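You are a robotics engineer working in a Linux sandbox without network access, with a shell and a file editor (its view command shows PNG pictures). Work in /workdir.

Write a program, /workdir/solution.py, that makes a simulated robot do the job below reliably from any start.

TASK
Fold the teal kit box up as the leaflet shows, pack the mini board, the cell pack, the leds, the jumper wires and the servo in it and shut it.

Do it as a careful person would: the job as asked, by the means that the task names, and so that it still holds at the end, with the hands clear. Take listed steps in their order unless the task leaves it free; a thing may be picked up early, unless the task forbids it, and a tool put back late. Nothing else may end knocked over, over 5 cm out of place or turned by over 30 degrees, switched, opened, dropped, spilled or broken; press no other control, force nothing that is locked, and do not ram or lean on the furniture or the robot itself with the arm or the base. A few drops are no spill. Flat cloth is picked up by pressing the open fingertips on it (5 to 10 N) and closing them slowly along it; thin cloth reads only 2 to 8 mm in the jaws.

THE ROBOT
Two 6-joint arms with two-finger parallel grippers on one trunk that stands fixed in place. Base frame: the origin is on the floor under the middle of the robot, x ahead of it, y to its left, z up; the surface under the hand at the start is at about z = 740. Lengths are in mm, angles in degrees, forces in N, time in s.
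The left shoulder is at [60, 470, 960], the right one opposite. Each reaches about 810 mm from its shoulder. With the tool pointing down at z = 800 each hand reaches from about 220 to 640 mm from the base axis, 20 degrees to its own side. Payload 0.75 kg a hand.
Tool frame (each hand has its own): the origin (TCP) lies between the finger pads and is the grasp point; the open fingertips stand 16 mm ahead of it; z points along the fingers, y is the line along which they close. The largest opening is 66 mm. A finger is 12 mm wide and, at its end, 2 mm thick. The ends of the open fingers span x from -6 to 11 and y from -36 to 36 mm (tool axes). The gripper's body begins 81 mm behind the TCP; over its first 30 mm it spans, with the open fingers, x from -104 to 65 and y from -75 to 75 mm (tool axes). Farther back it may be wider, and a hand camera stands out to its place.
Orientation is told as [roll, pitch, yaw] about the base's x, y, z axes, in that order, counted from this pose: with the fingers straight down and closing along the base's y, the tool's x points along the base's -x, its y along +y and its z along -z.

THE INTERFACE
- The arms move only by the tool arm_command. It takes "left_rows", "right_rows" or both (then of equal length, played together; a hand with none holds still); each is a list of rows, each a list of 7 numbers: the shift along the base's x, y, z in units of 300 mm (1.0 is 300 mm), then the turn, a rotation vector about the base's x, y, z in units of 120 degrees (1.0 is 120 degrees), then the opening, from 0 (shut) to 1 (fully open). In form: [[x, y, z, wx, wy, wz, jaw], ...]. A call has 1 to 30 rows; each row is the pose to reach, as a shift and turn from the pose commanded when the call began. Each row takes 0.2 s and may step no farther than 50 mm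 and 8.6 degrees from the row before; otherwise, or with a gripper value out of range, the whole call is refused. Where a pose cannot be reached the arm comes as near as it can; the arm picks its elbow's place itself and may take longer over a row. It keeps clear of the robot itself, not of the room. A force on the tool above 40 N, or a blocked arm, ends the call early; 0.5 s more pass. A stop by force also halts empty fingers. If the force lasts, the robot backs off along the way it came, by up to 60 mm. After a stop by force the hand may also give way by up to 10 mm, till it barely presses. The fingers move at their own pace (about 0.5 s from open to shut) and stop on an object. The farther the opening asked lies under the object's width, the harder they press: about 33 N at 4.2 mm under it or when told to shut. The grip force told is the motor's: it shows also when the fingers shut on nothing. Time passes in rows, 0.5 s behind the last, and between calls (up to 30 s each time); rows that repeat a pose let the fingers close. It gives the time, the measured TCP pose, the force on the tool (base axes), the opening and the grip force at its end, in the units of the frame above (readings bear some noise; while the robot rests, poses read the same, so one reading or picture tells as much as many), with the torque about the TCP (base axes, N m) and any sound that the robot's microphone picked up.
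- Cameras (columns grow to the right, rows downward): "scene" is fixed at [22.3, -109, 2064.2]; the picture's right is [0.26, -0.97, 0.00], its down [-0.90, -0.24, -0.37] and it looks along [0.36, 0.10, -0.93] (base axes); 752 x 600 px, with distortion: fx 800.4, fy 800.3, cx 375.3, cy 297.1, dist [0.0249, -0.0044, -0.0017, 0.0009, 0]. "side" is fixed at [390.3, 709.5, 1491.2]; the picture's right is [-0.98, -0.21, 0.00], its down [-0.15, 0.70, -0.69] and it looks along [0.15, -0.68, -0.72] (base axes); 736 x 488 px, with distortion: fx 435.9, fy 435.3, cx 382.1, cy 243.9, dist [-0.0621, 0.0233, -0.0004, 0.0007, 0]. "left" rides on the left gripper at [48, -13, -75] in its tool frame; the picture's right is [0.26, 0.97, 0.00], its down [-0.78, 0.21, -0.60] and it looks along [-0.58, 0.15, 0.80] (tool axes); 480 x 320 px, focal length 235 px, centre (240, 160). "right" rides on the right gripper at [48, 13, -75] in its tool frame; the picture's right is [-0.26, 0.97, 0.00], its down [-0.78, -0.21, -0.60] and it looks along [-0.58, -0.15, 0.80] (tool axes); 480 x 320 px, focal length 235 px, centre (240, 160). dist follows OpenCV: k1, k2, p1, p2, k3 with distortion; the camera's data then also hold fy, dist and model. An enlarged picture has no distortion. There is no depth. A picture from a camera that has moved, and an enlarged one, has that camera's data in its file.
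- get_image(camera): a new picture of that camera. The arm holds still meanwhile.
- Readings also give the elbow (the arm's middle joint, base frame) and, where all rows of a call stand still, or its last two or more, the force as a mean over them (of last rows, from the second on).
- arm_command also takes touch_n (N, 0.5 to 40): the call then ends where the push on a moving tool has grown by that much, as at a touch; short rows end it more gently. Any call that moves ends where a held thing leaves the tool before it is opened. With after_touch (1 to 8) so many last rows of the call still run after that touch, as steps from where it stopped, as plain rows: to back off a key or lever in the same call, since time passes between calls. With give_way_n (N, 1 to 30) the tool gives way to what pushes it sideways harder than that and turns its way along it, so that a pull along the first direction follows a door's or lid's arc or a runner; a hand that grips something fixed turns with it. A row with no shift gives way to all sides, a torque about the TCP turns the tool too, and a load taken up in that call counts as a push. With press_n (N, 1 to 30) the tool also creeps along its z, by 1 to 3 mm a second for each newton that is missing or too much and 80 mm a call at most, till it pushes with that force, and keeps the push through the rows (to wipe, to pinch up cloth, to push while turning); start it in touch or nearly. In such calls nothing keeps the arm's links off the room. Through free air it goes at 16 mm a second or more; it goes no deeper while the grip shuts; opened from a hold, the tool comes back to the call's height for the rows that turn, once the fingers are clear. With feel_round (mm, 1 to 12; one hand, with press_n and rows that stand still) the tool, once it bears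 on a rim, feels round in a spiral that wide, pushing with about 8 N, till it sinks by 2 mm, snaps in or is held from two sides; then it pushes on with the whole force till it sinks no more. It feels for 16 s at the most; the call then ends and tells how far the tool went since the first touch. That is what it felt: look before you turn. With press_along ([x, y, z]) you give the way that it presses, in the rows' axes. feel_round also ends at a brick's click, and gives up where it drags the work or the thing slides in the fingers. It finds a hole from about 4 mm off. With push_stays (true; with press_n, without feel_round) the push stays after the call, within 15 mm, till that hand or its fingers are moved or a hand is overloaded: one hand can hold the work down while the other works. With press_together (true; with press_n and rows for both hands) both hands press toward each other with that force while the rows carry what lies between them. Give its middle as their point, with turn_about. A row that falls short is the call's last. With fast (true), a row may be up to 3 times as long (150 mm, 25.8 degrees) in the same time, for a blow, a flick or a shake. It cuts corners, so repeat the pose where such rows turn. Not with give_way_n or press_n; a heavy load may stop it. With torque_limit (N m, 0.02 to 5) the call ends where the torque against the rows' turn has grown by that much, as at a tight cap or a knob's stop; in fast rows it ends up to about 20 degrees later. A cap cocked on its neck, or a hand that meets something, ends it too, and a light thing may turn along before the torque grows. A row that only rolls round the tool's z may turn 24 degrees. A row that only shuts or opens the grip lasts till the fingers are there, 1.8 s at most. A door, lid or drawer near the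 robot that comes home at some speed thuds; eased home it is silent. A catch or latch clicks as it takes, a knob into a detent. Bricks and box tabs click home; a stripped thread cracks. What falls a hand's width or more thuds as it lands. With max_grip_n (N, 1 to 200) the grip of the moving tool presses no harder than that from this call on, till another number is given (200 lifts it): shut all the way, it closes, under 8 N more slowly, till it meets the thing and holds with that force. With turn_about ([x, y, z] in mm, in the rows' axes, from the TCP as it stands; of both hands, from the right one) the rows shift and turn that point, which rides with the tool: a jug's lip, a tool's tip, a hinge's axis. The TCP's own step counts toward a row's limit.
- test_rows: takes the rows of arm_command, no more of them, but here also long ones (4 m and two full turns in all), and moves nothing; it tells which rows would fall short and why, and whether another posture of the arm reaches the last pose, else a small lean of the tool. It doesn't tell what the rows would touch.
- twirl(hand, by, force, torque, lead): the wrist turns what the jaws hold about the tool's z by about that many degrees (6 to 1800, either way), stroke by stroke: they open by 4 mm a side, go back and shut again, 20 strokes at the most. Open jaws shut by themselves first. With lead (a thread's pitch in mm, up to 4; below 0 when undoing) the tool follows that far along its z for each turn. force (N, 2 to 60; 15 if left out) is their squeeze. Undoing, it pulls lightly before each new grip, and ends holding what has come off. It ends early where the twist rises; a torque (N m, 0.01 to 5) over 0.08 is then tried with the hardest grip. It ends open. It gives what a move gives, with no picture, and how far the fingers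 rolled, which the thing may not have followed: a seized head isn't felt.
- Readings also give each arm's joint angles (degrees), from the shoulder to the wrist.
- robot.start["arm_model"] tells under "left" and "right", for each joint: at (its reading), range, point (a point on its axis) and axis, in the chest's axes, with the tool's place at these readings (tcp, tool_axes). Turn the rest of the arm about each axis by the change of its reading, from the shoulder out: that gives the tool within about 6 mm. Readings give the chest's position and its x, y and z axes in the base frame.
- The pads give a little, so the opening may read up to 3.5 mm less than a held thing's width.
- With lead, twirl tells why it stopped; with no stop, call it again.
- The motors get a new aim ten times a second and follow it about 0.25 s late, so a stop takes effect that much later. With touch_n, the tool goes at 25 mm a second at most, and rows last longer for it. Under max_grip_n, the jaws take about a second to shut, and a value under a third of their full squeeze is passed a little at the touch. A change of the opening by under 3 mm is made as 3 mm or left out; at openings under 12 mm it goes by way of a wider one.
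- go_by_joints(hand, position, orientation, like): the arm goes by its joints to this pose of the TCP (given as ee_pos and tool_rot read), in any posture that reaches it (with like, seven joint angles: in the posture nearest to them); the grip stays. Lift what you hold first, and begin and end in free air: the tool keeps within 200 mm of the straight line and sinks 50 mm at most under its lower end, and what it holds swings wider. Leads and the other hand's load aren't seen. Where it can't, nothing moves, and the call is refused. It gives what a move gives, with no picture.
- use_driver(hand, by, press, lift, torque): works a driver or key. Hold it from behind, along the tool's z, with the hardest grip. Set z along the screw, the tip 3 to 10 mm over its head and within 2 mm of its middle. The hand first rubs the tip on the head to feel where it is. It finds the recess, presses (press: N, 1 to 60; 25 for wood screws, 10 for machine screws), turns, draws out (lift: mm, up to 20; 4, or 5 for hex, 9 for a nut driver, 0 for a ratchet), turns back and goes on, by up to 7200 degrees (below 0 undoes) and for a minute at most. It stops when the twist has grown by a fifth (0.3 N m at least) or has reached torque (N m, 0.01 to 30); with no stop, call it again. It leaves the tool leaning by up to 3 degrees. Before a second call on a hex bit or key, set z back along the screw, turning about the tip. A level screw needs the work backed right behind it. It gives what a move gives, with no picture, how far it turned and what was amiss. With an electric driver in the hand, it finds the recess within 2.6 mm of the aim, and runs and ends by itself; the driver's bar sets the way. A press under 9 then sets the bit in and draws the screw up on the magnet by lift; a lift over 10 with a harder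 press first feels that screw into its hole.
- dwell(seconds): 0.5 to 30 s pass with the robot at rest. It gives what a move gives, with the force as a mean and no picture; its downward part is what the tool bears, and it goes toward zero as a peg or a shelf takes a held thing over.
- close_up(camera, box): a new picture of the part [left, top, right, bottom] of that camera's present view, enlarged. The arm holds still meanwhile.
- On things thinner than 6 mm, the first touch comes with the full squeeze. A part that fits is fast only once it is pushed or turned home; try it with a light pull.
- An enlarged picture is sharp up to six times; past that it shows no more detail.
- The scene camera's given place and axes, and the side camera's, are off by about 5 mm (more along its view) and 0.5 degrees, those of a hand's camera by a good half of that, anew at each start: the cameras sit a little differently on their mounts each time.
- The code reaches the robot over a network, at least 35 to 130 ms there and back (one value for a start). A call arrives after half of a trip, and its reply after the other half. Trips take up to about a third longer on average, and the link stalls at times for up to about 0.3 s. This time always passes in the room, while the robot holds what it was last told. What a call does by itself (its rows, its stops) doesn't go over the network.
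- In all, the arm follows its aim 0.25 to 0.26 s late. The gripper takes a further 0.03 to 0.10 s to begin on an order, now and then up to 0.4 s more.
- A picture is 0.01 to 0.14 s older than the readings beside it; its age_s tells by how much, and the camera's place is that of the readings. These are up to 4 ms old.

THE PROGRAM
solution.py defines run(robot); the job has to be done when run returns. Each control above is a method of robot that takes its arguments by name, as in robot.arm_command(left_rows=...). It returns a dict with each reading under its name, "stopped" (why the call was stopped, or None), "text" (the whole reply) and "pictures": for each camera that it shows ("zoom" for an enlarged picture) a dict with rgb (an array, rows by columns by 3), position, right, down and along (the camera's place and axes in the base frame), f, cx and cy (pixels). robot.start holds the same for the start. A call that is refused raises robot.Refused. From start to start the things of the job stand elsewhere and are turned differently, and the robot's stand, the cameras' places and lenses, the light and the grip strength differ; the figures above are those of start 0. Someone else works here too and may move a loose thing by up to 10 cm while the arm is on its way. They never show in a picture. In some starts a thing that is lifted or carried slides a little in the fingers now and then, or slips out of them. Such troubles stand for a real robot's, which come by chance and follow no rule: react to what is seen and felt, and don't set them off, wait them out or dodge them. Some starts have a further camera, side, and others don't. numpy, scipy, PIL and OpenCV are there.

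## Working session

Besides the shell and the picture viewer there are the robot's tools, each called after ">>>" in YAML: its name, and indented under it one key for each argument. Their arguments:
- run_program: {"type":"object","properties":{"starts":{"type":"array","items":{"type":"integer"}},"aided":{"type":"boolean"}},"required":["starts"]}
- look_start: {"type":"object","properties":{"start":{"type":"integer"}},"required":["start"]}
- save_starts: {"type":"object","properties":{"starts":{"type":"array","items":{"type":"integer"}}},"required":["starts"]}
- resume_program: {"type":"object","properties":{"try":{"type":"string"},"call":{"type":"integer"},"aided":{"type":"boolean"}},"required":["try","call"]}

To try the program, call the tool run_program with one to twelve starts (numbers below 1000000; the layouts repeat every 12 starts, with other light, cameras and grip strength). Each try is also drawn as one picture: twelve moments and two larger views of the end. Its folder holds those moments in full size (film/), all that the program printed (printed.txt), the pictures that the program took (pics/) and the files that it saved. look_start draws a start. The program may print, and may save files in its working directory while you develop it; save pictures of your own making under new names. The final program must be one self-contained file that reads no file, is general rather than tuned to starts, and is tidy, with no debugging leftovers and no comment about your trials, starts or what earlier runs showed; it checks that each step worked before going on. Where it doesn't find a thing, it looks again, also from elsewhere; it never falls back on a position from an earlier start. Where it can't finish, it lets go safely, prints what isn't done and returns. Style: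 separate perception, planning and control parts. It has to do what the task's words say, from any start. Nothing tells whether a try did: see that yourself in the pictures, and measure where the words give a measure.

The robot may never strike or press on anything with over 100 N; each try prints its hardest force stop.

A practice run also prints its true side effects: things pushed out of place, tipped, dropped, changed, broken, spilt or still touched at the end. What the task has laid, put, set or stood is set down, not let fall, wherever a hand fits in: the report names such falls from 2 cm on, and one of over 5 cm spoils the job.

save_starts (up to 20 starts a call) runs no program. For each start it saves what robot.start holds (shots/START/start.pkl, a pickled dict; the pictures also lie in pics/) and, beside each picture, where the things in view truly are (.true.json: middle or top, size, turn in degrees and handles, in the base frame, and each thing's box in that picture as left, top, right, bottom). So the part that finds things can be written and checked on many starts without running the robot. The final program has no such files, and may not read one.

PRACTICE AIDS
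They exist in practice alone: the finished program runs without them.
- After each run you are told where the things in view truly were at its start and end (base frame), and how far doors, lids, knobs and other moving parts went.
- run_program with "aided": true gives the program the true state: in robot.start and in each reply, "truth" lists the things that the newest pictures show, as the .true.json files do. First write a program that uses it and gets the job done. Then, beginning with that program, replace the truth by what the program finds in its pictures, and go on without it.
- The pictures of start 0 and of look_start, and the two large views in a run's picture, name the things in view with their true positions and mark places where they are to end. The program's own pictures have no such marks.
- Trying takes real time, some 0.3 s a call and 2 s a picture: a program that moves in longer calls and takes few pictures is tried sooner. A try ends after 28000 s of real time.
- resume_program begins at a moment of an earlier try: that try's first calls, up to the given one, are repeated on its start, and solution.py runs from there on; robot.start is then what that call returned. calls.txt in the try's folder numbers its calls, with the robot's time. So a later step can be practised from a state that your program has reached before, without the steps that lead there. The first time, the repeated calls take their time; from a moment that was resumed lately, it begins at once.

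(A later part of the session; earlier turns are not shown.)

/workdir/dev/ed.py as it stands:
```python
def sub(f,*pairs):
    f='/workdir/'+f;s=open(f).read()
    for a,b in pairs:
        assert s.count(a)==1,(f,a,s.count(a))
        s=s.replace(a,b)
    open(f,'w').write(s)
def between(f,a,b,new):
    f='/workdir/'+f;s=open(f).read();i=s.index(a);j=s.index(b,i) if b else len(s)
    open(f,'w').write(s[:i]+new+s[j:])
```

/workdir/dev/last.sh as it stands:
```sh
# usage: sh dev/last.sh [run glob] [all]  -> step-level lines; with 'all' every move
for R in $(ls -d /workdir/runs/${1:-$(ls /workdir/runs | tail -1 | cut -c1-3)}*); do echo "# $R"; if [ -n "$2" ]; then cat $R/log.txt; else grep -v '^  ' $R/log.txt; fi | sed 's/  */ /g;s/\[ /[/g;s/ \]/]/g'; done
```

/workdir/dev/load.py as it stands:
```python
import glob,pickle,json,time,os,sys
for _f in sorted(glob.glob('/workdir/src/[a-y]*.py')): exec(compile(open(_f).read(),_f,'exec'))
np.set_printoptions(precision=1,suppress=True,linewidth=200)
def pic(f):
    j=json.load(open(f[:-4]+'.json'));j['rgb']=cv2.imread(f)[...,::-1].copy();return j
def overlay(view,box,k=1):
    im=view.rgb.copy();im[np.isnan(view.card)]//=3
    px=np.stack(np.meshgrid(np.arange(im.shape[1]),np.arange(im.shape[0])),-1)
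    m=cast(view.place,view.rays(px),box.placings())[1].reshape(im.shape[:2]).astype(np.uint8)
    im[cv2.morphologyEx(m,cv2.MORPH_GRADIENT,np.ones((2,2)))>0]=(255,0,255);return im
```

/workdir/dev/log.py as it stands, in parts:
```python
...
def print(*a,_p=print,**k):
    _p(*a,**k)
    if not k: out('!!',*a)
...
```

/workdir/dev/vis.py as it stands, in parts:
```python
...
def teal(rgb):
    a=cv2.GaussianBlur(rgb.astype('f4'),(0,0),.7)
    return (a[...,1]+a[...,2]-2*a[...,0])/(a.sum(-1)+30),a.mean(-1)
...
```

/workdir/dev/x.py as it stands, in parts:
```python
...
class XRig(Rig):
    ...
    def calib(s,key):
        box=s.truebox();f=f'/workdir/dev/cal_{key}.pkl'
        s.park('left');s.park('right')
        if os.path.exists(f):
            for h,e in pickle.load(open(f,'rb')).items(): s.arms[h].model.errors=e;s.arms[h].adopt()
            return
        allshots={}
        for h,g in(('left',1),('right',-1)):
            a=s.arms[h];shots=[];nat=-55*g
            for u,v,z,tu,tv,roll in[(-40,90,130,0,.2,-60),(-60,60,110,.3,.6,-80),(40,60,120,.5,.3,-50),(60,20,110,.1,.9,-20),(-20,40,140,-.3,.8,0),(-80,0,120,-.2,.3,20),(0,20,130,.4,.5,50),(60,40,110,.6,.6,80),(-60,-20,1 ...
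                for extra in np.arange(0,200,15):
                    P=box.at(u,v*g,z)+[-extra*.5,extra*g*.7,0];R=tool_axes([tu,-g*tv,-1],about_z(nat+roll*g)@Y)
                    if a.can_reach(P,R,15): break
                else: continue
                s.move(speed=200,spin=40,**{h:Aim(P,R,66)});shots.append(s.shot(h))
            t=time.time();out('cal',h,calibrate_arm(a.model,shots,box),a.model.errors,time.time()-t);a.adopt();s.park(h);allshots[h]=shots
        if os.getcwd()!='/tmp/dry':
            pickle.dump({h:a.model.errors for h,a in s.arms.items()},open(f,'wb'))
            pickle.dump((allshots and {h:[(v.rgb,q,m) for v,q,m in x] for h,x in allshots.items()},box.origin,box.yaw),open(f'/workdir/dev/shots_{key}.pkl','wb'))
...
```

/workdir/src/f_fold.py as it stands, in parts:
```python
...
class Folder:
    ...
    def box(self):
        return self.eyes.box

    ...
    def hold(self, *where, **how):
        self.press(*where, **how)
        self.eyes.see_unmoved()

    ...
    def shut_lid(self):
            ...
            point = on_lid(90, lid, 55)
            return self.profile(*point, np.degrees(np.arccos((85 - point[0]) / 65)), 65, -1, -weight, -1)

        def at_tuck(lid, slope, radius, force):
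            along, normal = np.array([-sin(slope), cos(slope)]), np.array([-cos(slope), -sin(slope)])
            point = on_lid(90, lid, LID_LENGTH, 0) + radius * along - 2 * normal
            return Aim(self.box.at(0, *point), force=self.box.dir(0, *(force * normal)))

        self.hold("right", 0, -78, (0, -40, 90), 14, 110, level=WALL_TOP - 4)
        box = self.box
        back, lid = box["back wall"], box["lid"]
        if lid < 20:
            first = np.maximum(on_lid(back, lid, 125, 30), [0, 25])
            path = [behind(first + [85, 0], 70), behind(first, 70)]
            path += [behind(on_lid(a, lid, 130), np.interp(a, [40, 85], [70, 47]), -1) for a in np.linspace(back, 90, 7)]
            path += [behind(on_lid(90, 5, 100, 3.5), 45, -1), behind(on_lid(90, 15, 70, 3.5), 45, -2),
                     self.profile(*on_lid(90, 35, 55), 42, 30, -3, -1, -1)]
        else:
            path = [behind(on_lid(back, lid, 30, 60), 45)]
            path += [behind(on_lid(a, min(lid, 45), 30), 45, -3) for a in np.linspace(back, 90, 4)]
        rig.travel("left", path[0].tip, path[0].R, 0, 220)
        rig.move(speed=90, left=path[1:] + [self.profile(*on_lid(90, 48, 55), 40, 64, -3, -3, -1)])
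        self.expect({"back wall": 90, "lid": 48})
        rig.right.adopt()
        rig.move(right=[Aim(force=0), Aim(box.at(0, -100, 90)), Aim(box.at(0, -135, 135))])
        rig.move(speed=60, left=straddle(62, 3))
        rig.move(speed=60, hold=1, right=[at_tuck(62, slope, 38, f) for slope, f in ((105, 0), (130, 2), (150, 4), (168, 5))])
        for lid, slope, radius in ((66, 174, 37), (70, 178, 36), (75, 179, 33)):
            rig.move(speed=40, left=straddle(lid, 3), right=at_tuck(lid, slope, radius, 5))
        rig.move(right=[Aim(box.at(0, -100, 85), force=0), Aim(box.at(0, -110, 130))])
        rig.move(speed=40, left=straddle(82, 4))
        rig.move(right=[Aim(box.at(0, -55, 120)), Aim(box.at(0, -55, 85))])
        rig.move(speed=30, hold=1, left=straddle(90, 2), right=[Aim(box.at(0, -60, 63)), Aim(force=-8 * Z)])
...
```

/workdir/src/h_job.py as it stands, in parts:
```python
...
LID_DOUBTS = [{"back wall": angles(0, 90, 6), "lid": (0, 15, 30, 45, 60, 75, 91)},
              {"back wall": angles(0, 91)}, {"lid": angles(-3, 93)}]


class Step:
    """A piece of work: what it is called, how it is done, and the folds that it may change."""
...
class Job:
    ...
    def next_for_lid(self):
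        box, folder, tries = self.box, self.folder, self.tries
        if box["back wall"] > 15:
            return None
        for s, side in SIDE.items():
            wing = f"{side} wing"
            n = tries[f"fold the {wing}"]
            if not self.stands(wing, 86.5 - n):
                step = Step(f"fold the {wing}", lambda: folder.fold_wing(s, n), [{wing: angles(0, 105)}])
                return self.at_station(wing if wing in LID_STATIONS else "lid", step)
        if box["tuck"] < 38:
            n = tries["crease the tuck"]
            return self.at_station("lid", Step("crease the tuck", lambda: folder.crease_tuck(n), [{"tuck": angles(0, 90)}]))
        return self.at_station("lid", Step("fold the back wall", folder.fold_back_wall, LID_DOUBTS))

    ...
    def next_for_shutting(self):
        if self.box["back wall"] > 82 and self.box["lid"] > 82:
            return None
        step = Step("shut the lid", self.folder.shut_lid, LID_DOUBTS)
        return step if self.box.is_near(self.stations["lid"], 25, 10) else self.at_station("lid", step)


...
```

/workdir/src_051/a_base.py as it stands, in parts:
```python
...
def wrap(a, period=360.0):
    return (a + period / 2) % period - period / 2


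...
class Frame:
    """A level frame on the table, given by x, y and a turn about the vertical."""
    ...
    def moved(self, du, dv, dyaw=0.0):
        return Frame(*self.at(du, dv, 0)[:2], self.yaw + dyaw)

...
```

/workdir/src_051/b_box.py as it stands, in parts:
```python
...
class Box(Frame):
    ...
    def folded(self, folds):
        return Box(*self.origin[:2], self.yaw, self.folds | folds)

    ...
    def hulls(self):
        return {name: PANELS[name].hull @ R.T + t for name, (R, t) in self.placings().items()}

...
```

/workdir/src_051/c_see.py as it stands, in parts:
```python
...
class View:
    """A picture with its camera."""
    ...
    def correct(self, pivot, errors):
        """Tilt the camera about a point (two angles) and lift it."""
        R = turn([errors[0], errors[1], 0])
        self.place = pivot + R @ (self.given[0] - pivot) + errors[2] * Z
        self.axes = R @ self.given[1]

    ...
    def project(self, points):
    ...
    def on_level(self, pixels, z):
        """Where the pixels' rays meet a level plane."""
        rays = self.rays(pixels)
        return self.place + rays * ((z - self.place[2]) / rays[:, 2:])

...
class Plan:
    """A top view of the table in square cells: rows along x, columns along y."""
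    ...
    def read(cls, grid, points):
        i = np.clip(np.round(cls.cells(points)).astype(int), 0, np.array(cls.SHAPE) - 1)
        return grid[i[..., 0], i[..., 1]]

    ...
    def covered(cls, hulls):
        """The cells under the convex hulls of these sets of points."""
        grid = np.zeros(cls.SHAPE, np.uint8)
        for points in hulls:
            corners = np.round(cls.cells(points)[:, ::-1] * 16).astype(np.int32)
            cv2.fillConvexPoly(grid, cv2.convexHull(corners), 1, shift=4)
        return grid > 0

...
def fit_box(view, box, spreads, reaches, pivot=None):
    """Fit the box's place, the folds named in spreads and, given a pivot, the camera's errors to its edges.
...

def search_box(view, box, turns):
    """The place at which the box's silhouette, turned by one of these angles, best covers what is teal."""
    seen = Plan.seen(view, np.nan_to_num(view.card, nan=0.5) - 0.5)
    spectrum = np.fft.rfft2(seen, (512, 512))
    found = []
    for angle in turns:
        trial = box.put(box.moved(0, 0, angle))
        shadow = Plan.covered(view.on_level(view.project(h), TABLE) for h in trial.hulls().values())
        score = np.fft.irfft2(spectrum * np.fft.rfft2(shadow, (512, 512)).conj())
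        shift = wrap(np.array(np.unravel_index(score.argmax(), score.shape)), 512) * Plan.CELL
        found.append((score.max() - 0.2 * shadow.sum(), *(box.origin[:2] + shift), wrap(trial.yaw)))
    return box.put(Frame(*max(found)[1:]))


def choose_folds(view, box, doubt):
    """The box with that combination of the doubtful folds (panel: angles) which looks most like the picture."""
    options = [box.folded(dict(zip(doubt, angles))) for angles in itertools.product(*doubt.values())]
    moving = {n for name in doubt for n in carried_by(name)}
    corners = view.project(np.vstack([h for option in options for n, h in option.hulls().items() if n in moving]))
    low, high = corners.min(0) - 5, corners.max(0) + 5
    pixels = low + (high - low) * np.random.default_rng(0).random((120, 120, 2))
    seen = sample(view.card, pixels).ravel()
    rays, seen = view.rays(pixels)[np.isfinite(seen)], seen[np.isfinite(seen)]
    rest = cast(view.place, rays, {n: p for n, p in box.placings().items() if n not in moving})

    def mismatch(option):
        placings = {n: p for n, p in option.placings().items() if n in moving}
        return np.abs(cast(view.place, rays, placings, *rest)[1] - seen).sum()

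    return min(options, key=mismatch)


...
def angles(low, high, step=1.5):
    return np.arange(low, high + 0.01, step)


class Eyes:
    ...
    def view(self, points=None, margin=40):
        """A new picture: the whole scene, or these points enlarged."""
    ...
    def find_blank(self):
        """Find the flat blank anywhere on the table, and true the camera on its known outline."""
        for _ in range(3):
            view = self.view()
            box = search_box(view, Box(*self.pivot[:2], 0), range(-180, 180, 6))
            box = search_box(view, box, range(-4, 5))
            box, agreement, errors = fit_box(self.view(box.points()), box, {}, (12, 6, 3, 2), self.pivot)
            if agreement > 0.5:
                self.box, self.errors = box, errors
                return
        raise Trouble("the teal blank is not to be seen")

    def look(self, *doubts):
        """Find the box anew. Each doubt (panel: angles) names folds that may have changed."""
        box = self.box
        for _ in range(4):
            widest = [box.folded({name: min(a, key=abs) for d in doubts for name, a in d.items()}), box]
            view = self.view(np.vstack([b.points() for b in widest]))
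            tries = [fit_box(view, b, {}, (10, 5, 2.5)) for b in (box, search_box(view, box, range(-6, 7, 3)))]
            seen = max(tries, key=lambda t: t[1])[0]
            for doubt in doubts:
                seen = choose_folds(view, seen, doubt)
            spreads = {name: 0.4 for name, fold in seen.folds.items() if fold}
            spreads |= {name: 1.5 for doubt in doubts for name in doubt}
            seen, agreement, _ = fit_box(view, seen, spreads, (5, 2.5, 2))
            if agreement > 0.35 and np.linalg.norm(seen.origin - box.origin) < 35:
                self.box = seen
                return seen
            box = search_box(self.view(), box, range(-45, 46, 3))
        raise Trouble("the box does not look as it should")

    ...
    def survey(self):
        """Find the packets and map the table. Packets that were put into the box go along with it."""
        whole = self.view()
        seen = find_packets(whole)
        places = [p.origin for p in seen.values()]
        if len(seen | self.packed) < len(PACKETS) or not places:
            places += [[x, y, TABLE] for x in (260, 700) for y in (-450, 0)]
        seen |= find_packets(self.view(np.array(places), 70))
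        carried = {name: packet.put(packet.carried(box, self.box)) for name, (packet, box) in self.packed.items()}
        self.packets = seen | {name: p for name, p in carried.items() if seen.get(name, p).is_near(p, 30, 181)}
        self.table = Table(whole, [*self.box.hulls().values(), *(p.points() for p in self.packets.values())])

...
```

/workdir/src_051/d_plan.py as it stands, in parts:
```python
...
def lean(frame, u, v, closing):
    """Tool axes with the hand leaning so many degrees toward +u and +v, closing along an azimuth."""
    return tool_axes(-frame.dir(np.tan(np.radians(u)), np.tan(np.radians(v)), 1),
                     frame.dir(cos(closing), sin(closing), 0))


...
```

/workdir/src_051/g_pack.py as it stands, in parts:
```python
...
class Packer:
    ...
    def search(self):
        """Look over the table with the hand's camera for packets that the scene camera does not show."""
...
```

```bash
cd /workdir && sh dev/last.sh 052_start145 all | sed -n '/== .* fold the front wall/,$p' | grep -v "^ [0-9]* \(look\|press\|lift_edge\|fold_over\|fold_wing\)" | cut -c1-170 | awk 'NR<45 || /^==|!!|ERR|hand sees|^[0-9]+ look/ || /shut_lid/'
```

```text
== 323 fold the front wall (sim 490 real 327)
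 329 fold_front:297 R -2,-186,75 e -2,-0,-2 F -4,-1,3 | 
 330 fold_front:302 R 0,-153,131 e 1,-1,-1 F 5,3,-1 | box(397,14,0 y5 t0) FW=39 
 331 fold_front:304 R -2,-139,68 e -2,3,-1 F -4,-3,2 | IW=19 FW=45 WT=36 
 332 fold_front:309 R -0,-111,71 e -0,2,-2 F -2,-2,3 | FW=63 WT=40 
 333 fold_front:309 R -1,-89,70 e -1,-0,-1 F -4,-4,2 | FW=74 WT=42 
 334 fold_front:309 R -2,-63,63 e -2,2,0 F -5,-7,5 w57.6 | nfe=92 IW=21 FW=90 WT=41 
 335 fold_front:309 R -1,-61,52 e -1,-1,-1 F -5,-9,5 | nfe=94 IW=30 WT=60 
 336 fold_front:309 R -1,-60,42 e 0,-1,-2 F -3,-5,4 w48.9 | IW=36 WT=74 ffe=90 
 337 fold_front:309 R 0,-63,32 e 1,-1,-2 F -4,-7,5 | NW=89 IW=40 WT=89 
 339 fold_front:309 R 1,-67,23 e 1,0,-0 F -1,-4,6 w31.6 | nfe=90 IW=54 WT=96 STOP:stopped in row 2 (right hand): the held thing left the tool;
 340 pinch_inner_wall:335 R 1,-70,21 e 1,-3,1 F -6,-13,4 | IW=60 WT=98 
 341 pinch_inner_wall:335 R 1,-74,22 e 1,2,1 F 7,2,-1 w17.7 | IW=92 WT=76 
 342 pinch_inner_wall:335 R 1,-77,23 e 1,-2,2 F 3,-2,2 w10.5 | IW=108 WT=69 
 343 pinch_inner_wall:335 R 2,-78,23 e 2,-2,2 F 4,-5,2 w9.8 | 
 344 pinch_inner_wall:335 R 2,-77,23 e 2,-2,2 F 6,-3,-1 w10.2 | 
 345 pinch_inner_wall:335 R 1,-79,23 e 1,-0,1 F -3,-8,1 w8.7 | IW=105 WT=75 
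 346 pinch_inner_wall:335 R 1,-77,18 e 1,-2,-1 F 0,2,2 | IW=103 
 347 pinch_inner_wall:335 R 0,-78,18 e 0,-0,-1 F 5,7,0 w8.8 | WT=78 
 348 seat_tabs:319 R -2,-78,81 e -2,-1,-4 F 6,6,-2 | IW=101 
 349 seat_tabs:322 R -1,-77,63 e -1,-0,2 F 1,1,27 | IW=93 WT=86 heard:click, click
 350 seat_tabs:323 R 0,-76,83 e 0,1,-2 F -0,0,-2 | 
 351 take:98 L -0,43,4 e 0,-1,1 F -2,4,6 | box(398,12,0 y5 t0) 
 352 take:98 L -3,48,164 e -3,3,-6 F -1,1,-3 | 
 354 take:98 R -1,-78,167 e -1,-1,-3 F 1,1,-3 | 
356 look [395.3 9.6] 5.2 q0.90 err [1.1 0.6 0.6] NW=89 FAR=90 FW=91(90) WT=90(87) IW=60(92)
== 358 move the box for the near wing (sim 545 real 361)
 359 tow:91 R -10,-78,91 e -5,-0,-3 F -0,1,1 | 
 361 tow:94 R -3,-80,43 e -3,-2,-1 F -3,-1,9 w8.5 | 
 362 tow:95 R -21,-222,44 e -0,1,0 F 4,4,1 w8.5 | box(399,-132,1 y0 t0) 
 363 tow:97 R -1,-80,43 e -1,-2,-1 F 1,2,-2 | 
 364 tow:98 R -8,-82,91 e -2,-2,-2 F 1,0,-3 | 
 365 take:98 R -7,-80,165 e -1,-1,-5 F 0,1,-2 | 
== 367 fold the near wing (sim 562 real 369)
 385 take:98 L -74,248,168 e -1,2,-2 F 0,0,-4 | 
 387 take:98 R 43,211,5 e 0,0,1 F -5,-6,3 | 
 388 take:98 R 43,210,166 e 0,-0,-4 F 1,1,-3 | 
390 look [396.3 -134.1] 0.1 q0.92 err [1.2 0.9 0.5] nwg=88
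== 390 fold the far wing (sim 600 real 394)
 415 take:98 L 70,247,164 e -2,1,-6 F -1,1,-2 | 
 417 take:98 R -44,212,5 e 1,3,2 F -4,-6,3 | box(399,-129,1 y0 t0) 
 418 take:98 R -47,209,167 e -1,0,-3 F 1,0,-4 | 
420 look [396.8 -132.] 0.0 q0.91 err [1.6 0.9 0.4] fwg=90(88)
== 420 crease the tuck (sim 647 real 426)
438 look [397.4 -131.2] 0.0 q0.91 err [1.2 0.8 0.4] TK=45
== 438 fold the back wall (sim 681 real 447)
452 look [399.6 -129.5] -0.1 q0.89 err [1.4 0.5 0.3] BW=28(-0) LID=-0(12)
== 454 pack the leds (sim 714 real 472)
 hand sees leds [0.9 0.4] 0 [48. 34. 17.]
 hand sees leds [0.6 1.7] 1 [48. 34. 17.]
== 472 pack the mini board (sim 738 real 490)
 hand sees mini board [0.4 0.5] 0 [72. 44. 17.]
 hand sees mini board [1.5 3.1] 0 [72. 44. 17.]
== 490 pack the jumper wires (sim 764 real 510)
 hand sees jumper wires [-1.6 -0.8] 0 [70. 30. 16.]
 hand sees jumper wires [0.6 -1.1] 0 [70. 30. 16.]
== 508 pack the servo (sim 791 real 532)
 hand sees servo [0.8 0.2] 0 [44. 36. 18.]
 hand sees servo [0.9 4.9] -1 [44. 36. 18.]
== 526 pack the cell pack (sim 816 real 553)
 hand sees cell pack [0.2 0.3] 0 [54. 32. 16.]
 hand sees cell pack [1.5 0.9] 1 [54. 32. 16.]
== 544 shut the lid (sim 840 real 573)
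 550 shut_lid:414 L -0,344,49 e -0,-2,-0 F -4,0,4 | IW=88 WT=91 LID=-1 
 551 shut_lid:415 L -3,62,78 e -3,-4,1 F -5,6,5 | IW=86 nbe=90 WT=93 BW=90 LID=49 
 552 shut_lid:418 R -2,-139,131 e -2,-4,-4 F 3,1,-5 | box(406,-221,42 y-1 t26) IW=92 nbe=88 WT=88 BW=71 LID=28 
 553 shut_lid:419 L -4,60,63 e -4,0,-4 F -8,9,5 | box(407,-227,41 y0 t30) IW=94 WT=85 BW=60 LID=45 
 554 shut_lid:420 R 15,-87,90 e 15,-24,-5 F -6,-20,6 | box(425,-148,15 y-2 t10) IW=96 nbe=90 WT=83 BW=90 LID=61 TK=52 
 555 shut_lid:422 L 13,75,59 e 13,16,-6 F -9,20,8 R 16,-86,84 e 16,-22,-2 F 4,-16,5 | box(427,-144,12 y-3 t8) TK=54 
 556 shut_lid:422 L 14,73,60 e 14,15,-3 F -9,19,10 R 16,-89,72 e 16,-24,-4 F 3,-16,3 | box(428,-142,5 y-3 t3) LID=58 TK=60 
 557 shut_lid:422 L 14,70,59 e 14,13,-0 F -11,21,12 R 16,-92,63 e 16,-23,-4 F 2,-17,6 | box(428,-141,0 y-4 t0) TK=64 
 558 shut_lid:423 R -1,-113,127 e -1,-3,-3 F 0,0,-4 | box(419,-157,0 y-6 t0) LID=50 fbe=90 TK=38 
 559 shut_lid:424 L 7,59,62 e 7,2,7 F -6,11,12 | TK=36 
 560 shut_lid:425 R 5,-61,82 e 5,-6,-3 F 2,-3,4 | box(422,-163,0 y-5 t0) LID=47 TK=134 
 561 shut_lid:426 L 8,56,56 e 8,-0,9 F -4,8,7 | BW=89 LID=61 
 562 shut_lid:427 R -1,-109,92 e 1,-1,-4 F 5,1,-4 | box(423,-165,0 y-4 t0) LID=53 TK=89 
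 563 shut_lid:428 L 8,85,114 e 0,-0,-7 F 7,-10,-2 | box(422,-168,0 y-3 t0) BW=63 LID=36 TK=74 
ERR Trouble('the box does not look as it should') look:430 < look:50 < take:99 < take:74 < work:85 < go:93
```

View /workdir/runs/052_start145/film.png

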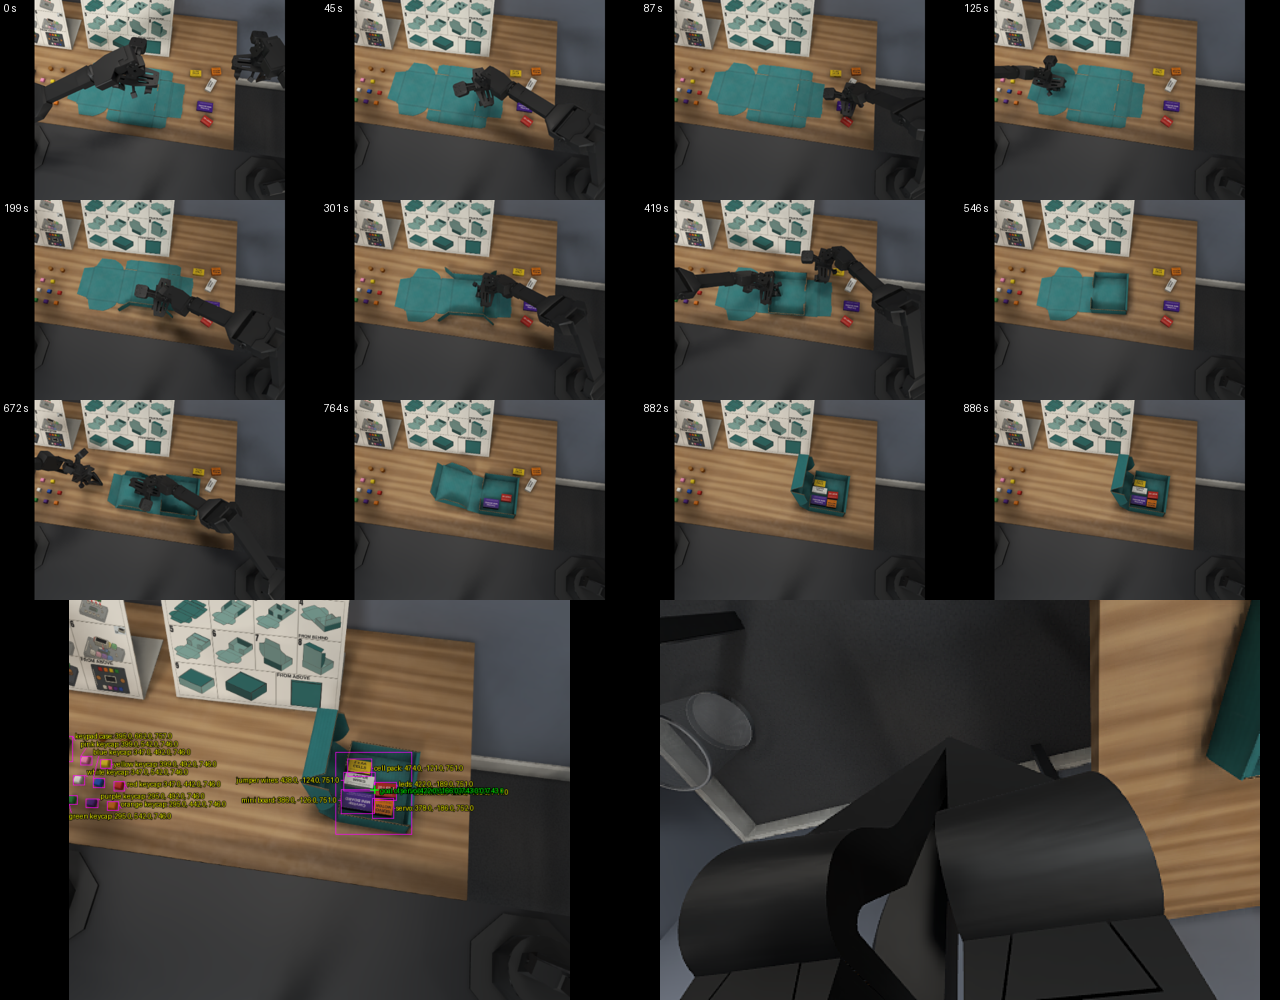

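```bash
cd /workdir && sh dev/last.sh 052_start145 all | sed -n '/== .* fold the back wall/,/== .* pack/p;/== .* shut the lid/,/ 553 /p' | cut -c1-170; for s in 144 146 147 148 149 150 151 152 153 154 155; do sh dev/last.sh 052_start$s all | sed -n '/== .* shut the lid/,$p' | grep -E "press:29|shut_lid:41[458]" | cut -c1-140; done
```

```text
== 438 fold the back wall (sim 681 real 447)
 439 press:24 R -4,2,107 e -4,2,-3 F -5,-5,1 | 
 440 look [397.3 -131.2] 0.0 q0.90 err [1.1 0.7 0.4] 
 441 press:28 R -3,2,15 e -3,2,-1 F 0,-0,2 | 
 442 press:29 R -4,3,4 e -4,3,1 F -5,-4,26 | box(402,-127,0 y0 t0) 
 443 look [399.2 -129.6] 0.1 q0.88 err [1. 0.4 0.5] 
 444 fold_back_wall:368 L -2,334,74 e -2,-2,-4 F -3,2,3 | 
 447 fold_back_wall:374 L -0,316,171 e -0,1,-0 F 5,-3,-2 | LID=12 
 449 take:98 R -5,2,5 e -0,1,0 F -4,-4,7 | 
 450 take:98 R -5,2,167 e -0,1,-3 F 0,1,-4 | 
452 look [399.6 -129.5] -0.1 q0.89 err [1.4 0.5 0.3] BW=28(-0) LID=-0(12)
== 454 pack the leds (sim 714 real 472)
== 544 shut the lid (sim 840 real 573)
 545 press:24 R -1,-76,108 e -1,2,-2 F -4,-1,2 | 
 546 look [403. -126.1] -0.1 q0.92 err [1.9 -0.1 0.3] LID=-2(12)
 547 press:28 R -2,-76,72 e -2,2,0 F 0,0,2 | 
 548 press:29 R -2,-75,62 e -2,3,2 F 0,-2,25 | IW=90 WT=89 
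 549 look [403.1 -125.9] -0.0 q0.91 err [1. 0.1 0.3] nfe=86(91) LID=-2(12)
 550 shut_lid:414 L -0,344,49 e -0,-2,-0 F -4,0,4 | IW=88 WT=91 LID=-1 
 551 shut_lid:415 L -3,62,78 e -3,-4,1 F -5,6,5 | IW=86 nbe=90 WT=93 BW=90 LID=49 
 552 shut_lid:418 R -2,-139,131 e -2,-4,-4 F 3,1,-5 | box(406,-221,42 y-1 t26) IW=92 nbe=88 WT=88 BW=71 LID=28 
 553 shut_lid:419 L -4,60,63 e -4,0,-4 F -8,9,5 | box(407,-227,41 y0 t30) IW=94 WT=85 BW=60 LID=45 
 586 press:29 R -3,-77,62 e -3,1,2 F -1,-1,25 | 
 588 shut_lid:414 L 1,344,54 e 1,-1,-1 F -2,1,3 | LID=-1 
 589 shut_lid:415 L -2,61,79 e -2,-5,2 F -2,3,4 | nbe=90 BW=90 LID=49 
 590 shut_lid:418 R -2,-136,132 e -2,-1,-3 F 1,0,-3 | fbe=90 
 538 press:29 R -1,-77,61 e -1,1,1 F 2,-2,23 | 
 540 shut_lid:414 L -0,345,49 e -0,1,-4 F -2,1,3 | LID=-1 
 541 shut_lid:415 L -4,63,79 e -4,-4,2 F -4,5,5 | BW=90 nbe=90 LID=47 
 542 shut_lid:418 R -1,-137,133 e -1,-2,-2 F -1,0,-3 | 
 541 press:29 R -0,-77,62 e -0,1,2 F 3,-1,24 | 
 543 shut_lid:414 L -2,342,53 e -2,-1,-2 F -4,0,3 | 
 544 shut_lid:415 L -2,59,80 e -2,-7,2 F -2,4,4 | nbe=90 BW=90 LID=49 
 545 shut_lid:418 R -1,-137,132 e -1,-2,-3 F 1,1,-4 | 
 617 press:29 R -2,-76,63 e -2,2,3 F -4,-4,27 | 
 619 shut_lid:414 L -2,344,52 e -2,-1,-0 F -3,1,3 | LID=-1 
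 620 shut_lid:415 L -3,62,78 e -3,-5,0 F -5,6,4 | nbe=90 BW=90 LID=49 
 621 shut_lid:418 R -2,-135,132 e -2,0,-3 F 2,2,-3 | fbe=90 
 561 press:29 R 1,-78,63 e 1,0,4 F 1,-3,26 | box(401,-124,0 y0 t0) 
 563 shut_lid:414 L -1,342,58 e -1,-1,-0 F -4,0,3 | LID=-1 
 564 shut_lid:415 L -5,62,78 e -5,-5,1 F -4,6,5 | BW=90 LID=50 
 565 shut_lid:418 R 0,-136,133 e 0,-1,-2 F 0,1,-3 | fbe=90 
 525 press:29 R -0,-74,61 e -0,4,1 F 3,2,22 | 
 527 shut_lid:414 L -1,347,53 e -1,1,-0 F -3,1,4 | LID=-1 
 529 shut_lid:415 L -0,63,81 e -0,-3,3 F -0,3,5 | WT=94 nbe=90 IW=86 BW=90 LID=48 fbe=90 
 530 shut_lid:418 R 0,-135,134 e 0,0,-1 F 3,1,-3 | box(400,-128,0 y-1 t0) 
 562 press:29 R -1,-77,64 e -1,1,4 F -1,-3,29 | 
 564 shut_lid:414 L 1,343,57 e 1,-0,-0 F -3,1,3 | LID=-0 
 565 shut_lid:415 L -3,62,79 e -3,-4,2 F -2,4,4 | BW=90 LID=48 fbe=90 
 566 shut_lid:418 R -2,-136,133 e -2,-1,-2 F -0,1,-4 | LID=50 
 559 press:29 R -0,-77,64 e -0,1,4 F -1,-3,28 | 
 561 shut_lid:414 L -1,344,57 e -1,1,-3 F -3,2,3 | LID=-1 
 562 shut_lid:415 L -3,62,79 e -3,-4,2 F -4,5,4 | nbe=90 BW=90 LID=50 
 563 shut_lid:418 R -0,-136,132 e -0,-1,-3 F 0,0,-4 | fbe=90 
 589 press:29 R -1,-78,62 e -1,0,2 F -1,-1,24 | 
 591 shut_lid:414 L -1,342,53 e -1,-2,-3 F -4,1,4 | LID=-1 
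 592 shut_lid:415 L -2,63,77 e -2,-4,-1 F -5,6,4 | nbe=90 BW=90 LID=51 
 593 shut_lid:418 R 0,-137,133 e 0,-2,-2 F 1,0,-3 | 
 569 press:29 R -2,-77,61 e -2,1,1 F -1,-1,23 | 
 571 shut_lid:414 L -1,344,55 e -1,1,-0 F -3,2,3 | LID=-1 
 572 shut_lid:415 L -2,63,78 e -2,-4,1 F -3,6,5 | BW=90 LID=49 
 573 shut_lid:418 R -1,-137,133 e -1,-2,-2 F 1,1,-3 | fbe=90 
 623 press:29 R 0,-76,64 e 0,2,4 F -2,-3,28 | 
 625 shut_lid:414 L 0,344,58 e 0,1,-1 F -3,2,3 | LID=-1 
 626 shut_lid:415 L -2,63,79 e -2,-4,2 F -3,5,5 | WT=93 IW=86 nbe=90 BW=90 LID=48 fbe=90 
 627 shut_lid:418 R -0,-135,133 e -0,0,-2 F 1,1,-3 | 
```

```bash
cd /workdir && for s in 146 148 153; do echo "# $s"; sh dev/last.sh 052_start$s all | grep -B4 -A3 "STOP:.*force" | cut -c1-190; done; for s in 144 153; do sh dev/last.sh 052_start$s | grep -A1 -E "fold the (near|far) wall" | cut -c1-150; done; ls runs/052_start145/pics | tail -9
```

```text
# 146
 141 fold_over:151 R -122,-49,11 e -5,-2,1 F -8,-8,8 | 
 142 fold_over:152 R -44,-48,37 e -2,-2,-2 F -9,-6,8 | NW=138 nfe=-5 nbe=-5 
 143 fold_over:159 R -40,-48,32 e -3,-2,-1 F -15,-12,22 w32.0 | NW=147 nfe=-25 nbe=-25 
 144 fold_over:159 R -36,-48,24 e -3,-2,-2 F -9,-4,18 w31.2 | NW=159 nfe=-67 nbe=-67 
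 145 fold_over:159 R -35,-48,24 e 0,0,0 F -2,-2,7 | nfe=-76 nbe=-76 STOP:stopped in row 1 (right hand): the force on the tool passed 
 146 fold_over:160 R -77,-47,47 e 2,-0,-4 F 4,5,-3 | NW=88 nfe=-38 nbe=-38 
 147 fold_over:161 R -77,-46,80 e 1,1,-5 F 0,0,-3 | 
 148 take:98 L 53,32,5 e 1,-0,0 F -8,7,3 | 
# 148
 180 fold_over:151 R -120,-46,13 e -3,1,3 F -9,-10,11 | 
 181 fold_over:152 R -46,-49,37 e -4,-3,-3 F -12,-9,11 w31.7 | NW=140 nfe=-8 nbe=-8 
 182 fold_over:159 R -42,-49,32 e -5,-3,-1 F -15,-12,22 w31.9 | NW=148 nfe=-27 nbe=-27 
 183 fold_over:159 R -38,-49,24 e -5,-3,-3 F -12,-10,23 w31.5 | NW=161 nfe=-73 nbe=-73 
 184 fold_over:159 R -38,-49,25 e 0,0,0 F -3,-2,6 w31.1 | nfe=-75 nbe=-75 STOP:stopped in row 1 (right hand): the force on the tool passed 
 185 fold_over:160 R -78,-46,48 e 1,0,-3 F 4,6,-2 | NW=87 nfe=-38 nbe=-38 
 186 fold_over:161 R -79,-48,81 e -1,-1,-4 F -1,-1,-4 | 
 187 take:98 L 54,31,3 e 1,-1,0 F 1,-2,2 | box(428,15,0 y1 t0) 
# 153
 163 fold_wall:184 R -126,-45,73 e -2,0,-2 F 1,0,2 | 
 164 fold_over:151 R -108,-48,12 e 10,-1,2 F -2,-5,2 | 
 165 fold_over:152 R -38,-52,34 e 4,-6,-5 F -6,-5,4 | NW=147 nbe=-38 nfe=-38 
 166 fold_over:159 R -32,-51,25 e 2,-5,-3 F -10,-8,17 | NW=161 nbe=-76 nfe=-76 
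 167 fold_over:159 R -32,-51,25 e 0,0,0 F -2,-3,8 | box(427,10,0 y2 t0) STOP:stopped in row 1 (right hand): the force on the tool passed 
 168 fold_over:160 R -79,-48,48 e -1,-2,-3 F 4,5,-4 | NW=91 nbe=-40 nfe=-40 
 169 fold_over:161 R -80,-47,81 e -2,-1,-4 F -0,1,-4 | 
 170 take:98 L 48,32,6 e -0,-0,1 F -3,2,7 | 
== 125 fold the near wall (sim 156 real 138)
156 look [432.8 4.4] 0.5 q0.89 err [-0.6 0.3 0.6] NW=87 nfe=-39 nbe=-38
--
== 177 fold the far wall (sim 232 real 189)
210 look [388.3 9.4] 4.0 q0.81 err [-0. -0.6 0.1] FAR=84 ffe=-36 fbe=-35
== 210 fold the far wall (sim 285 real 217)
228 look [390.3 13.5] 4.2 q0.91 err [0. -0.6 0.3] FAR=90 ffe=-39 fbe=-39
== 121 fold the near wall (sim 154 real 130)
157 look [425.1 6.8] 1.8 q0.96 err [0.8 0.2 -0.2] NW=83 nfe=-54(-36) nbe=-1(-36)
== 157 fold the near wall (sim 211 real 165)
175 look [428.2 4.9] 1.6 q0.90 err [0.9 0.3 -0.4] NW=91 nfe=-41 nbe=-39
--
== 199 fold the far wall (sim 273 real 203)
234 look [383.4 15.3] 4.6 q0.86 err [0.1 -0.2 -0.4] FAR=90 ffe=-41(-39) fbe=-39
620_scene.png
621_zoom.json
621_zoom.png
622_scene.json
622_scene.png
623_zoom.json
623_zoom.png
624_scene.json
624_scene.png
```

```bash
cd /workdir && ls runs/052_start145/pics | grep png | tail -10 | tr '\n' ' '; python3 - <<'E'
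import sys; sys.path.insert(0,'/workdir/dev')
from ed import *
sub('src/f_fold.py',
 ('self.hold("right", 0, -78, (0, -40, 90), 14, 110, level=WALL_TOP - 4)',
  'self.hold("right", 0, -82, (0, -40, 0), 14, 110, level=WALL_TOP - 6)      # the tips\' ends on the wall\'s edge'),
 ('Aim(box.at(0, -100, 90)), Aim(box.at(0, -135, 135))])',
  'Aim(box.at(0, -105, 88)), Aim(box.at(0, -135, 135)),\n                        Aim(R=lean(box, 0, -40, 90))])'),
)
E
cat dev/dry.py
```

```text
595_zoom.png 598_zoom.png 617_zoom.png 618_scene.png 619_zoom.png 620_scene.png 621_zoom.png 622_scene.png 623_zoom.png 624_scene.png """kinematic dry run of all steps round their stations"""
import glob,pickle,sys
for _f in sorted(glob.glob('/workdir/src/[a-y]*.py')): exec(compile(open(_f).read(),_f,'exec'))
class Fake:
    class Refused(Exception): pass
    start=pickle.load(open('/workdir/shots/1/start.pkl','rb'))
def send(s,rows):
    for h,p in rows.items():
        a=s.arms[h]
        for r in p:
            if np.abs(r[2]-a.q).max()>30: s.warn.add('jump')
            s.spare=min(s.spare,a.model.joints(r[1].tip,r[1].R,r[2])[1]);a.q=r[2]
        a.told,a.aim,a.wanted,a.drag=p[-1];a.width=a.aim.jaw
    return 30
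def jump(s,h,tip,R):
    a=s.arms[h];a.q,sp=a.model.joints(tip,R);assert sp>0;a.told=a.model.chain.forward(a.q);a.aim=Aim(force=0).after(a.aim);a.adopt()
Rig._send=send;Rig.jump=jump;Eyes.look=lambda s,*d:s.box
job=Job(Fake());f=job.folder;job.rig.warn=set();job.rig.spare=99
class T: inside=np.full(Plan.SHAPE,50.)
job.eyes.table=T
W={'near wall':85,'far wall':85};E={e:88 for e in EARS}
steps=[('near wall',{},'NW',lambda:f.fold_wall(-1,0)),('far wall',{},'FAR',lambda:f.fold_wall(1,0))]
steps+=[('front',W,e,lambda s=s:f.fold_ear(*s)) for e,s in EARS.items()]
steps+=[('front',W|E,'sq',lambda:f.square_walls([-1,1],0)),('front',W|E,'WT',lambda:f.crease_wall_top(0)),('front',W|E,'front',f.fold_front),('front',W|E,'secure',f.secure_front)]
steps+=[('near wing',{},'nwg',lambda:f.fold_wing(-1,0)),('lid',{},'fwg',lambda:f.fold_wing(1,0)),('lid',{},'TK',lambda:f.crease_tuck(0)),('lid',{},'BW',f.fold_back_wall),('lid',{'back wall':28},'shut',f.shut_lid)]
d=float(sys.argv[1])
for st,folds,name,act in steps:
    x,y,yaw=(TRAY_STATIONS|LID_STATIONS)[st];o=[]
    extra=[(30,0,0)] if 'near' in st else []
    for dx,dy,da in [(0,0,0)]+[(d*cos(a),d*sin(a),w) for a in range(0,360,45) for w in(-3.5,3.5)]+extra:
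        job.eyes.box=Box(x+dx,y+dy,yaw+da,folds);job.rig.warn=set();job.rig.spare=99
        try: job.rig.park(*HANDS);act()
        except Trouble as t: job.rig.warn.add(str(t)[4:9]+str(t)[-16:])
        if job.rig.warn: o.append((round(dx),round(dy),da,*job.rig.warn))
        if (dx,dy)==(0,0): sp=job.rig.spare
    print(name,'spare',round(sp),o)
```

```bash
cd /workdir && python3 - <<'E'
import sys; sys.path.insert(0,'/workdir/dev')
from ed import *
sub('src/f_fold.py',
 ('self.hold("right", 0, -82, (0, -40, 0), 14, 110, level=WALL_TOP - 6) ',
  'self.hold("right", 0, -82, (0, -40, 0), 14, 110, level=WALL_TOP - 4) '),
)
E
python3 dev/dry.py 25 2>&1 | tail -1 | cut -c1-600
cat > /tmp/t1.py <<'E'
import sys; sys.path.insert(0,'/workdir/dev')
from load import *
K=pickle.load(open('/workdir/runs/052_start145/kept.pkl','rb'))[544]
pv=np.array([400,0,740.])
def V(n):
    v=View(pic(f'/workdir/runs/052_start145/pics/{n}.png'));v.correct(pv,K['errors']);return v
box=Box(403.1,-125.9,0,K['box'][3]).folded({"back wall": 89, "lid": 92, "tuck": 87})
doubts=LID_DOUBTS+[{'tuck':angles(30,90,6)}]
ims=[]
for z,w in (('617_zoom','618_scene'),('619_zoom','620_scene'),('621_zoom','622_scene')):
    t=time.time();view=V(z)
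    tries = [fit_box(view, b, {}, (10, 5, 2.5)) for b in (box, search_box(view, box, range(-6, 7, 3)))]
    seen = max(tries, key=lambda t: t[1])[0]
    for doubt in doubts: seen = choose_folds(view, seen, doubt)
    spreads = {name: 0.4 for name, fold in seen.folds.items() if fold}
    spreads |= {name: 1.5 for doubt in doubts for name in doubt}
    seen, agreement, _ = fit_box(view, seen, spreads, (5, 2.5, 2))
    print(seen.origin,seen.yaw,agreement,[round(seen[n]) for n in('back wall','lid','tuck')],time.time()-t)
    ims.append(cv2.resize(overlay(view,seen),(400,300)))
    box=search_box(V(w),seen,range(-45,46,3));print('  ',box.origin,box.yaw)
cv2.imwrite('/tmp/a.png',np.hstack(ims)[...,::-1])
E
python3 /tmp/t1.py
```

```text
shut spare 40 []
[425.  -83.4 740. ] -4.005802589571433 0.28431372549019607 [85, 15, 90] 0.824103593826294
   [421.  -91.4 740. ] 1.9941974104285691
[423.1 -85.7 740. ] -1.9179934763541429 0.3397129186602871 [84, 17, 91] 0.9121189117431641
   [423.1 -89.7 740. ] 1.0820065236458447
[423.5 -84.5 740. ] -2.2741453190908554 0.3062200956937799 [84, 15, 90] 0.8317141532897949
   [423.5 -92.5 740. ] 0.7258546809091513
```

View /tmp/a.png

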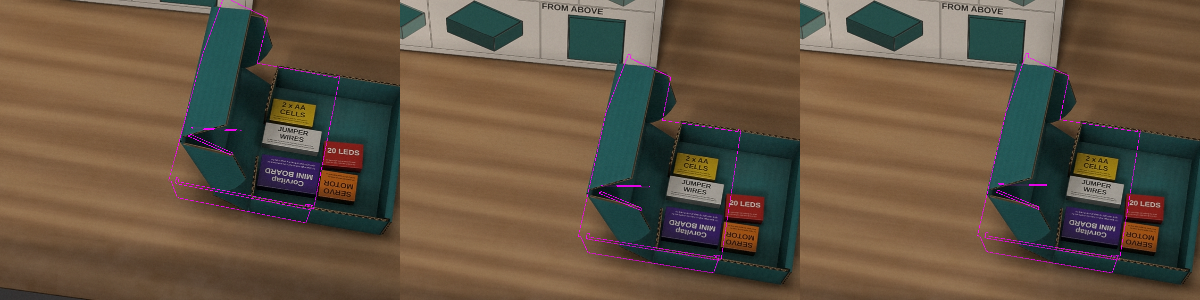

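```bash
cd /workdir && python3 - <<'E'
import sys; sys.path.insert(0,'/workdir/dev')
from ed import *
between('src/c_see.py','def search_box(','def choose_folds(','''def search_box(view, boxes, turns):
    """Which of these boxes, turned by which of these angles and put where, best covers what is teal."""
    seen = Plan.seen(view, np.nan_to_num(view.card, nan=0.5) - 0.5)
    rims = cv2.findContours((seen > 0).astype(np.uint8), cv2.RETR_EXTERNAL, cv2.CHAIN_APPROX_SIMPLE)[0]
    spectrum = np.fft.rfft2(cv2.drawContours(seen, rims, -1, 0.5, -1), (512, 512))
    found = []
    for box, angle in itertools.product(boxes, turns):
        trial = box.put(box.moved(0, 0, angle))
        shadow = Plan.covered(view.on_level(view.project(h), TABLE) for h in trial.hulls().values())
        score = np.fft.irfft2(spectrum * np.fft.rfft2(shadow, (512, 512)).conj())
        shift = wrap(np.array(np.unravel_index(score.argmax(), score.shape)), 512) * Plan.CELL
        found.append((score.max() - 0.2 * shadow.sum(), box.put(Frame(*(box.origin[:2] + shift), wrap(trial.yaw)))))
    return max(found, key=lambda f: f[0])[1]


def variants(box, doubt):
    """The box with each combination of some doubtful folds (panel: angles)."""
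    return [box.folded(dict(zip(doubt, angles))) for angles in itertools.product(*doubt.values())]


''')
sub('src/c_see.py',
 ('''    """The box with that combination of the doubtful folds (panel: angles) which looks most like the picture."""
    options = [box.folded(dict(zip(doubt, angles))) for angles in itertools.product(*doubt.values())]
''','''    """The variant of the box that looks most like the picture."""
    options = variants(box, doubt)
'''),
 ('search_box(view, Box(*self.pivot[:2], 0), range','search_box(view, [Box(*self.pivot[:2], 0)], range'),
 ('search_box(view, box, range(-4, 5))','search_box(view, [box], range(-4, 5))'),
 ('search_box(view, box, range(-6, 7, 3))','search_box(view, [box], range(-6, 7, 3))'),
 ('''            box = search_box(self.view(), box, range(-45, 46, 3))
''','''            whole = self.view()
            box = search_box(whole, variants(box, doubts[0] if doubts else {}), [0])
            box = search_box(whole, [box], range(-45, 46, 3))
'''))
sub('src/h_job.py',
 ('''{"back wall": angles(0, 91)}, {"lid": angles(-3, 93)}]''','''{"back wall": angles(0, 91)}, {"lid": angles(-3, 93)}]
TUCK_DOUBT = {"tuck": angles(0, 90)}'''),
 ('[{"tuck": angles(0, 90)}]))','[TUCK_DOUBT]))'),
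 ('Step("shut the lid", self.folder.shut_lid, LID_DOUBTS)','Step("shut the lid", self.folder.shut_lid, LID_DOUBTS + [TUCK_DOUBT])'))
E
python3 - <<'E'
s=open('/tmp/t1.py').read()
s=s.replace("search_box(view, box,","search_box(view, [box],").replace("box=search_box(V(w),seen,range(-45,46,3));","t=time.time();W=V(w);box=search_box(W,variants(box,doubts[0]),[0]);box=search_box(W,[box],range(-45,46,3));print(time.time()-t,box['back wall'],box['lid']);")
s=s.replace("doubts=LID_DOUBTS+[{'tuck':angles(30,90,6)}]","doubts=LID_DOUBTS+[TUCK_DOUBT]")
open('/tmp/t1.py','w').write(s)
E
python3 /tmp/t1.py
```

```text
[ 420.6 -155.6  740. ] -2.5732069766200922 0.36077481840193704 [74, 0, 75] 0.8760149478912354
0.6850285530090332 48.0 30
   [ 419.1 -165.9  740. ] 0.0
[ 420.  -170.4  740. ] -2.4472937879521397 0.7954545454545454 [44, 33, 72] 0.9042766094207764
0.6518890857696533 60.0 15
   [ 419.1 -165.9  740. ] 0.0
[ 419.5 -165.2  740. ] -1.7369556538365647 0.4583333333333333 [57, 18, 81] 0.9723234176635742
0.6573655605316162 60.0 15
   [ 419.1 -165.9  740. ] 0.0
```

```bash
cd /workdir && python3 - <<'E'
import glob,re,numpy as np
A=[];B=[]
for f in glob.glob('runs/05[12]*/log.txt'):
    step=''
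    for l in open(f):
        if l.startswith('=='): step=' '.join(l.split()[2:6])
        m=re.search(r'look .* q([\d.]+)',l)
        if m: (B if l[0]==' ' else A).append((float(m[1]),f[5:17],step))
for L in (A,B):
    L.sort();print(len(L),np.percentile([x[0] for x in L],[1,5,25,50]));print(L[:10])
E
```

```text
339 [0.6538 0.689  0.82   0.88  ]
[(0.6, '051_start140', 'crease the tuck (sim'), (0.61, '051_start140', 'fold the back wall'), (0.63, '051_start140', 'fold the far wing'), (0.65, '052_start148', 'fold the near wing'), (0.66, '051_start139', "crease the wall's top"), (0.66, '051_start139', "crease the wall's top"), (0.66, '051_start139', "crease the wall's top"), (0.66, '052_start148', 'square the walls (sim'), (0.66, '052_start151', "crease the wall's top"), (0.67, '051_start137', 'crease the tuck (sim')]
1559 [0.59 0.7  0.85 0.9 ]
[(0.53, '051_start140', 'fold the back wall'), (0.54, '051_start140', 'crease the tuck (sim'), (0.56, '052_start151', "crease the wall's top"), (0.57, '051_start139', "crease the wall's top"), (0.57, '051_start140', 'pack the cell pack'), (0.57, '052_start151', 'fold the far wall'), (0.58, '051_start139', "crease the wall's top"), (0.58, '051_start139', "crease the wall's top"), (0.58, '051_start140', 'fold the back wall'), (0.58, '051_start140', 'pack the leds (sim')]
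```

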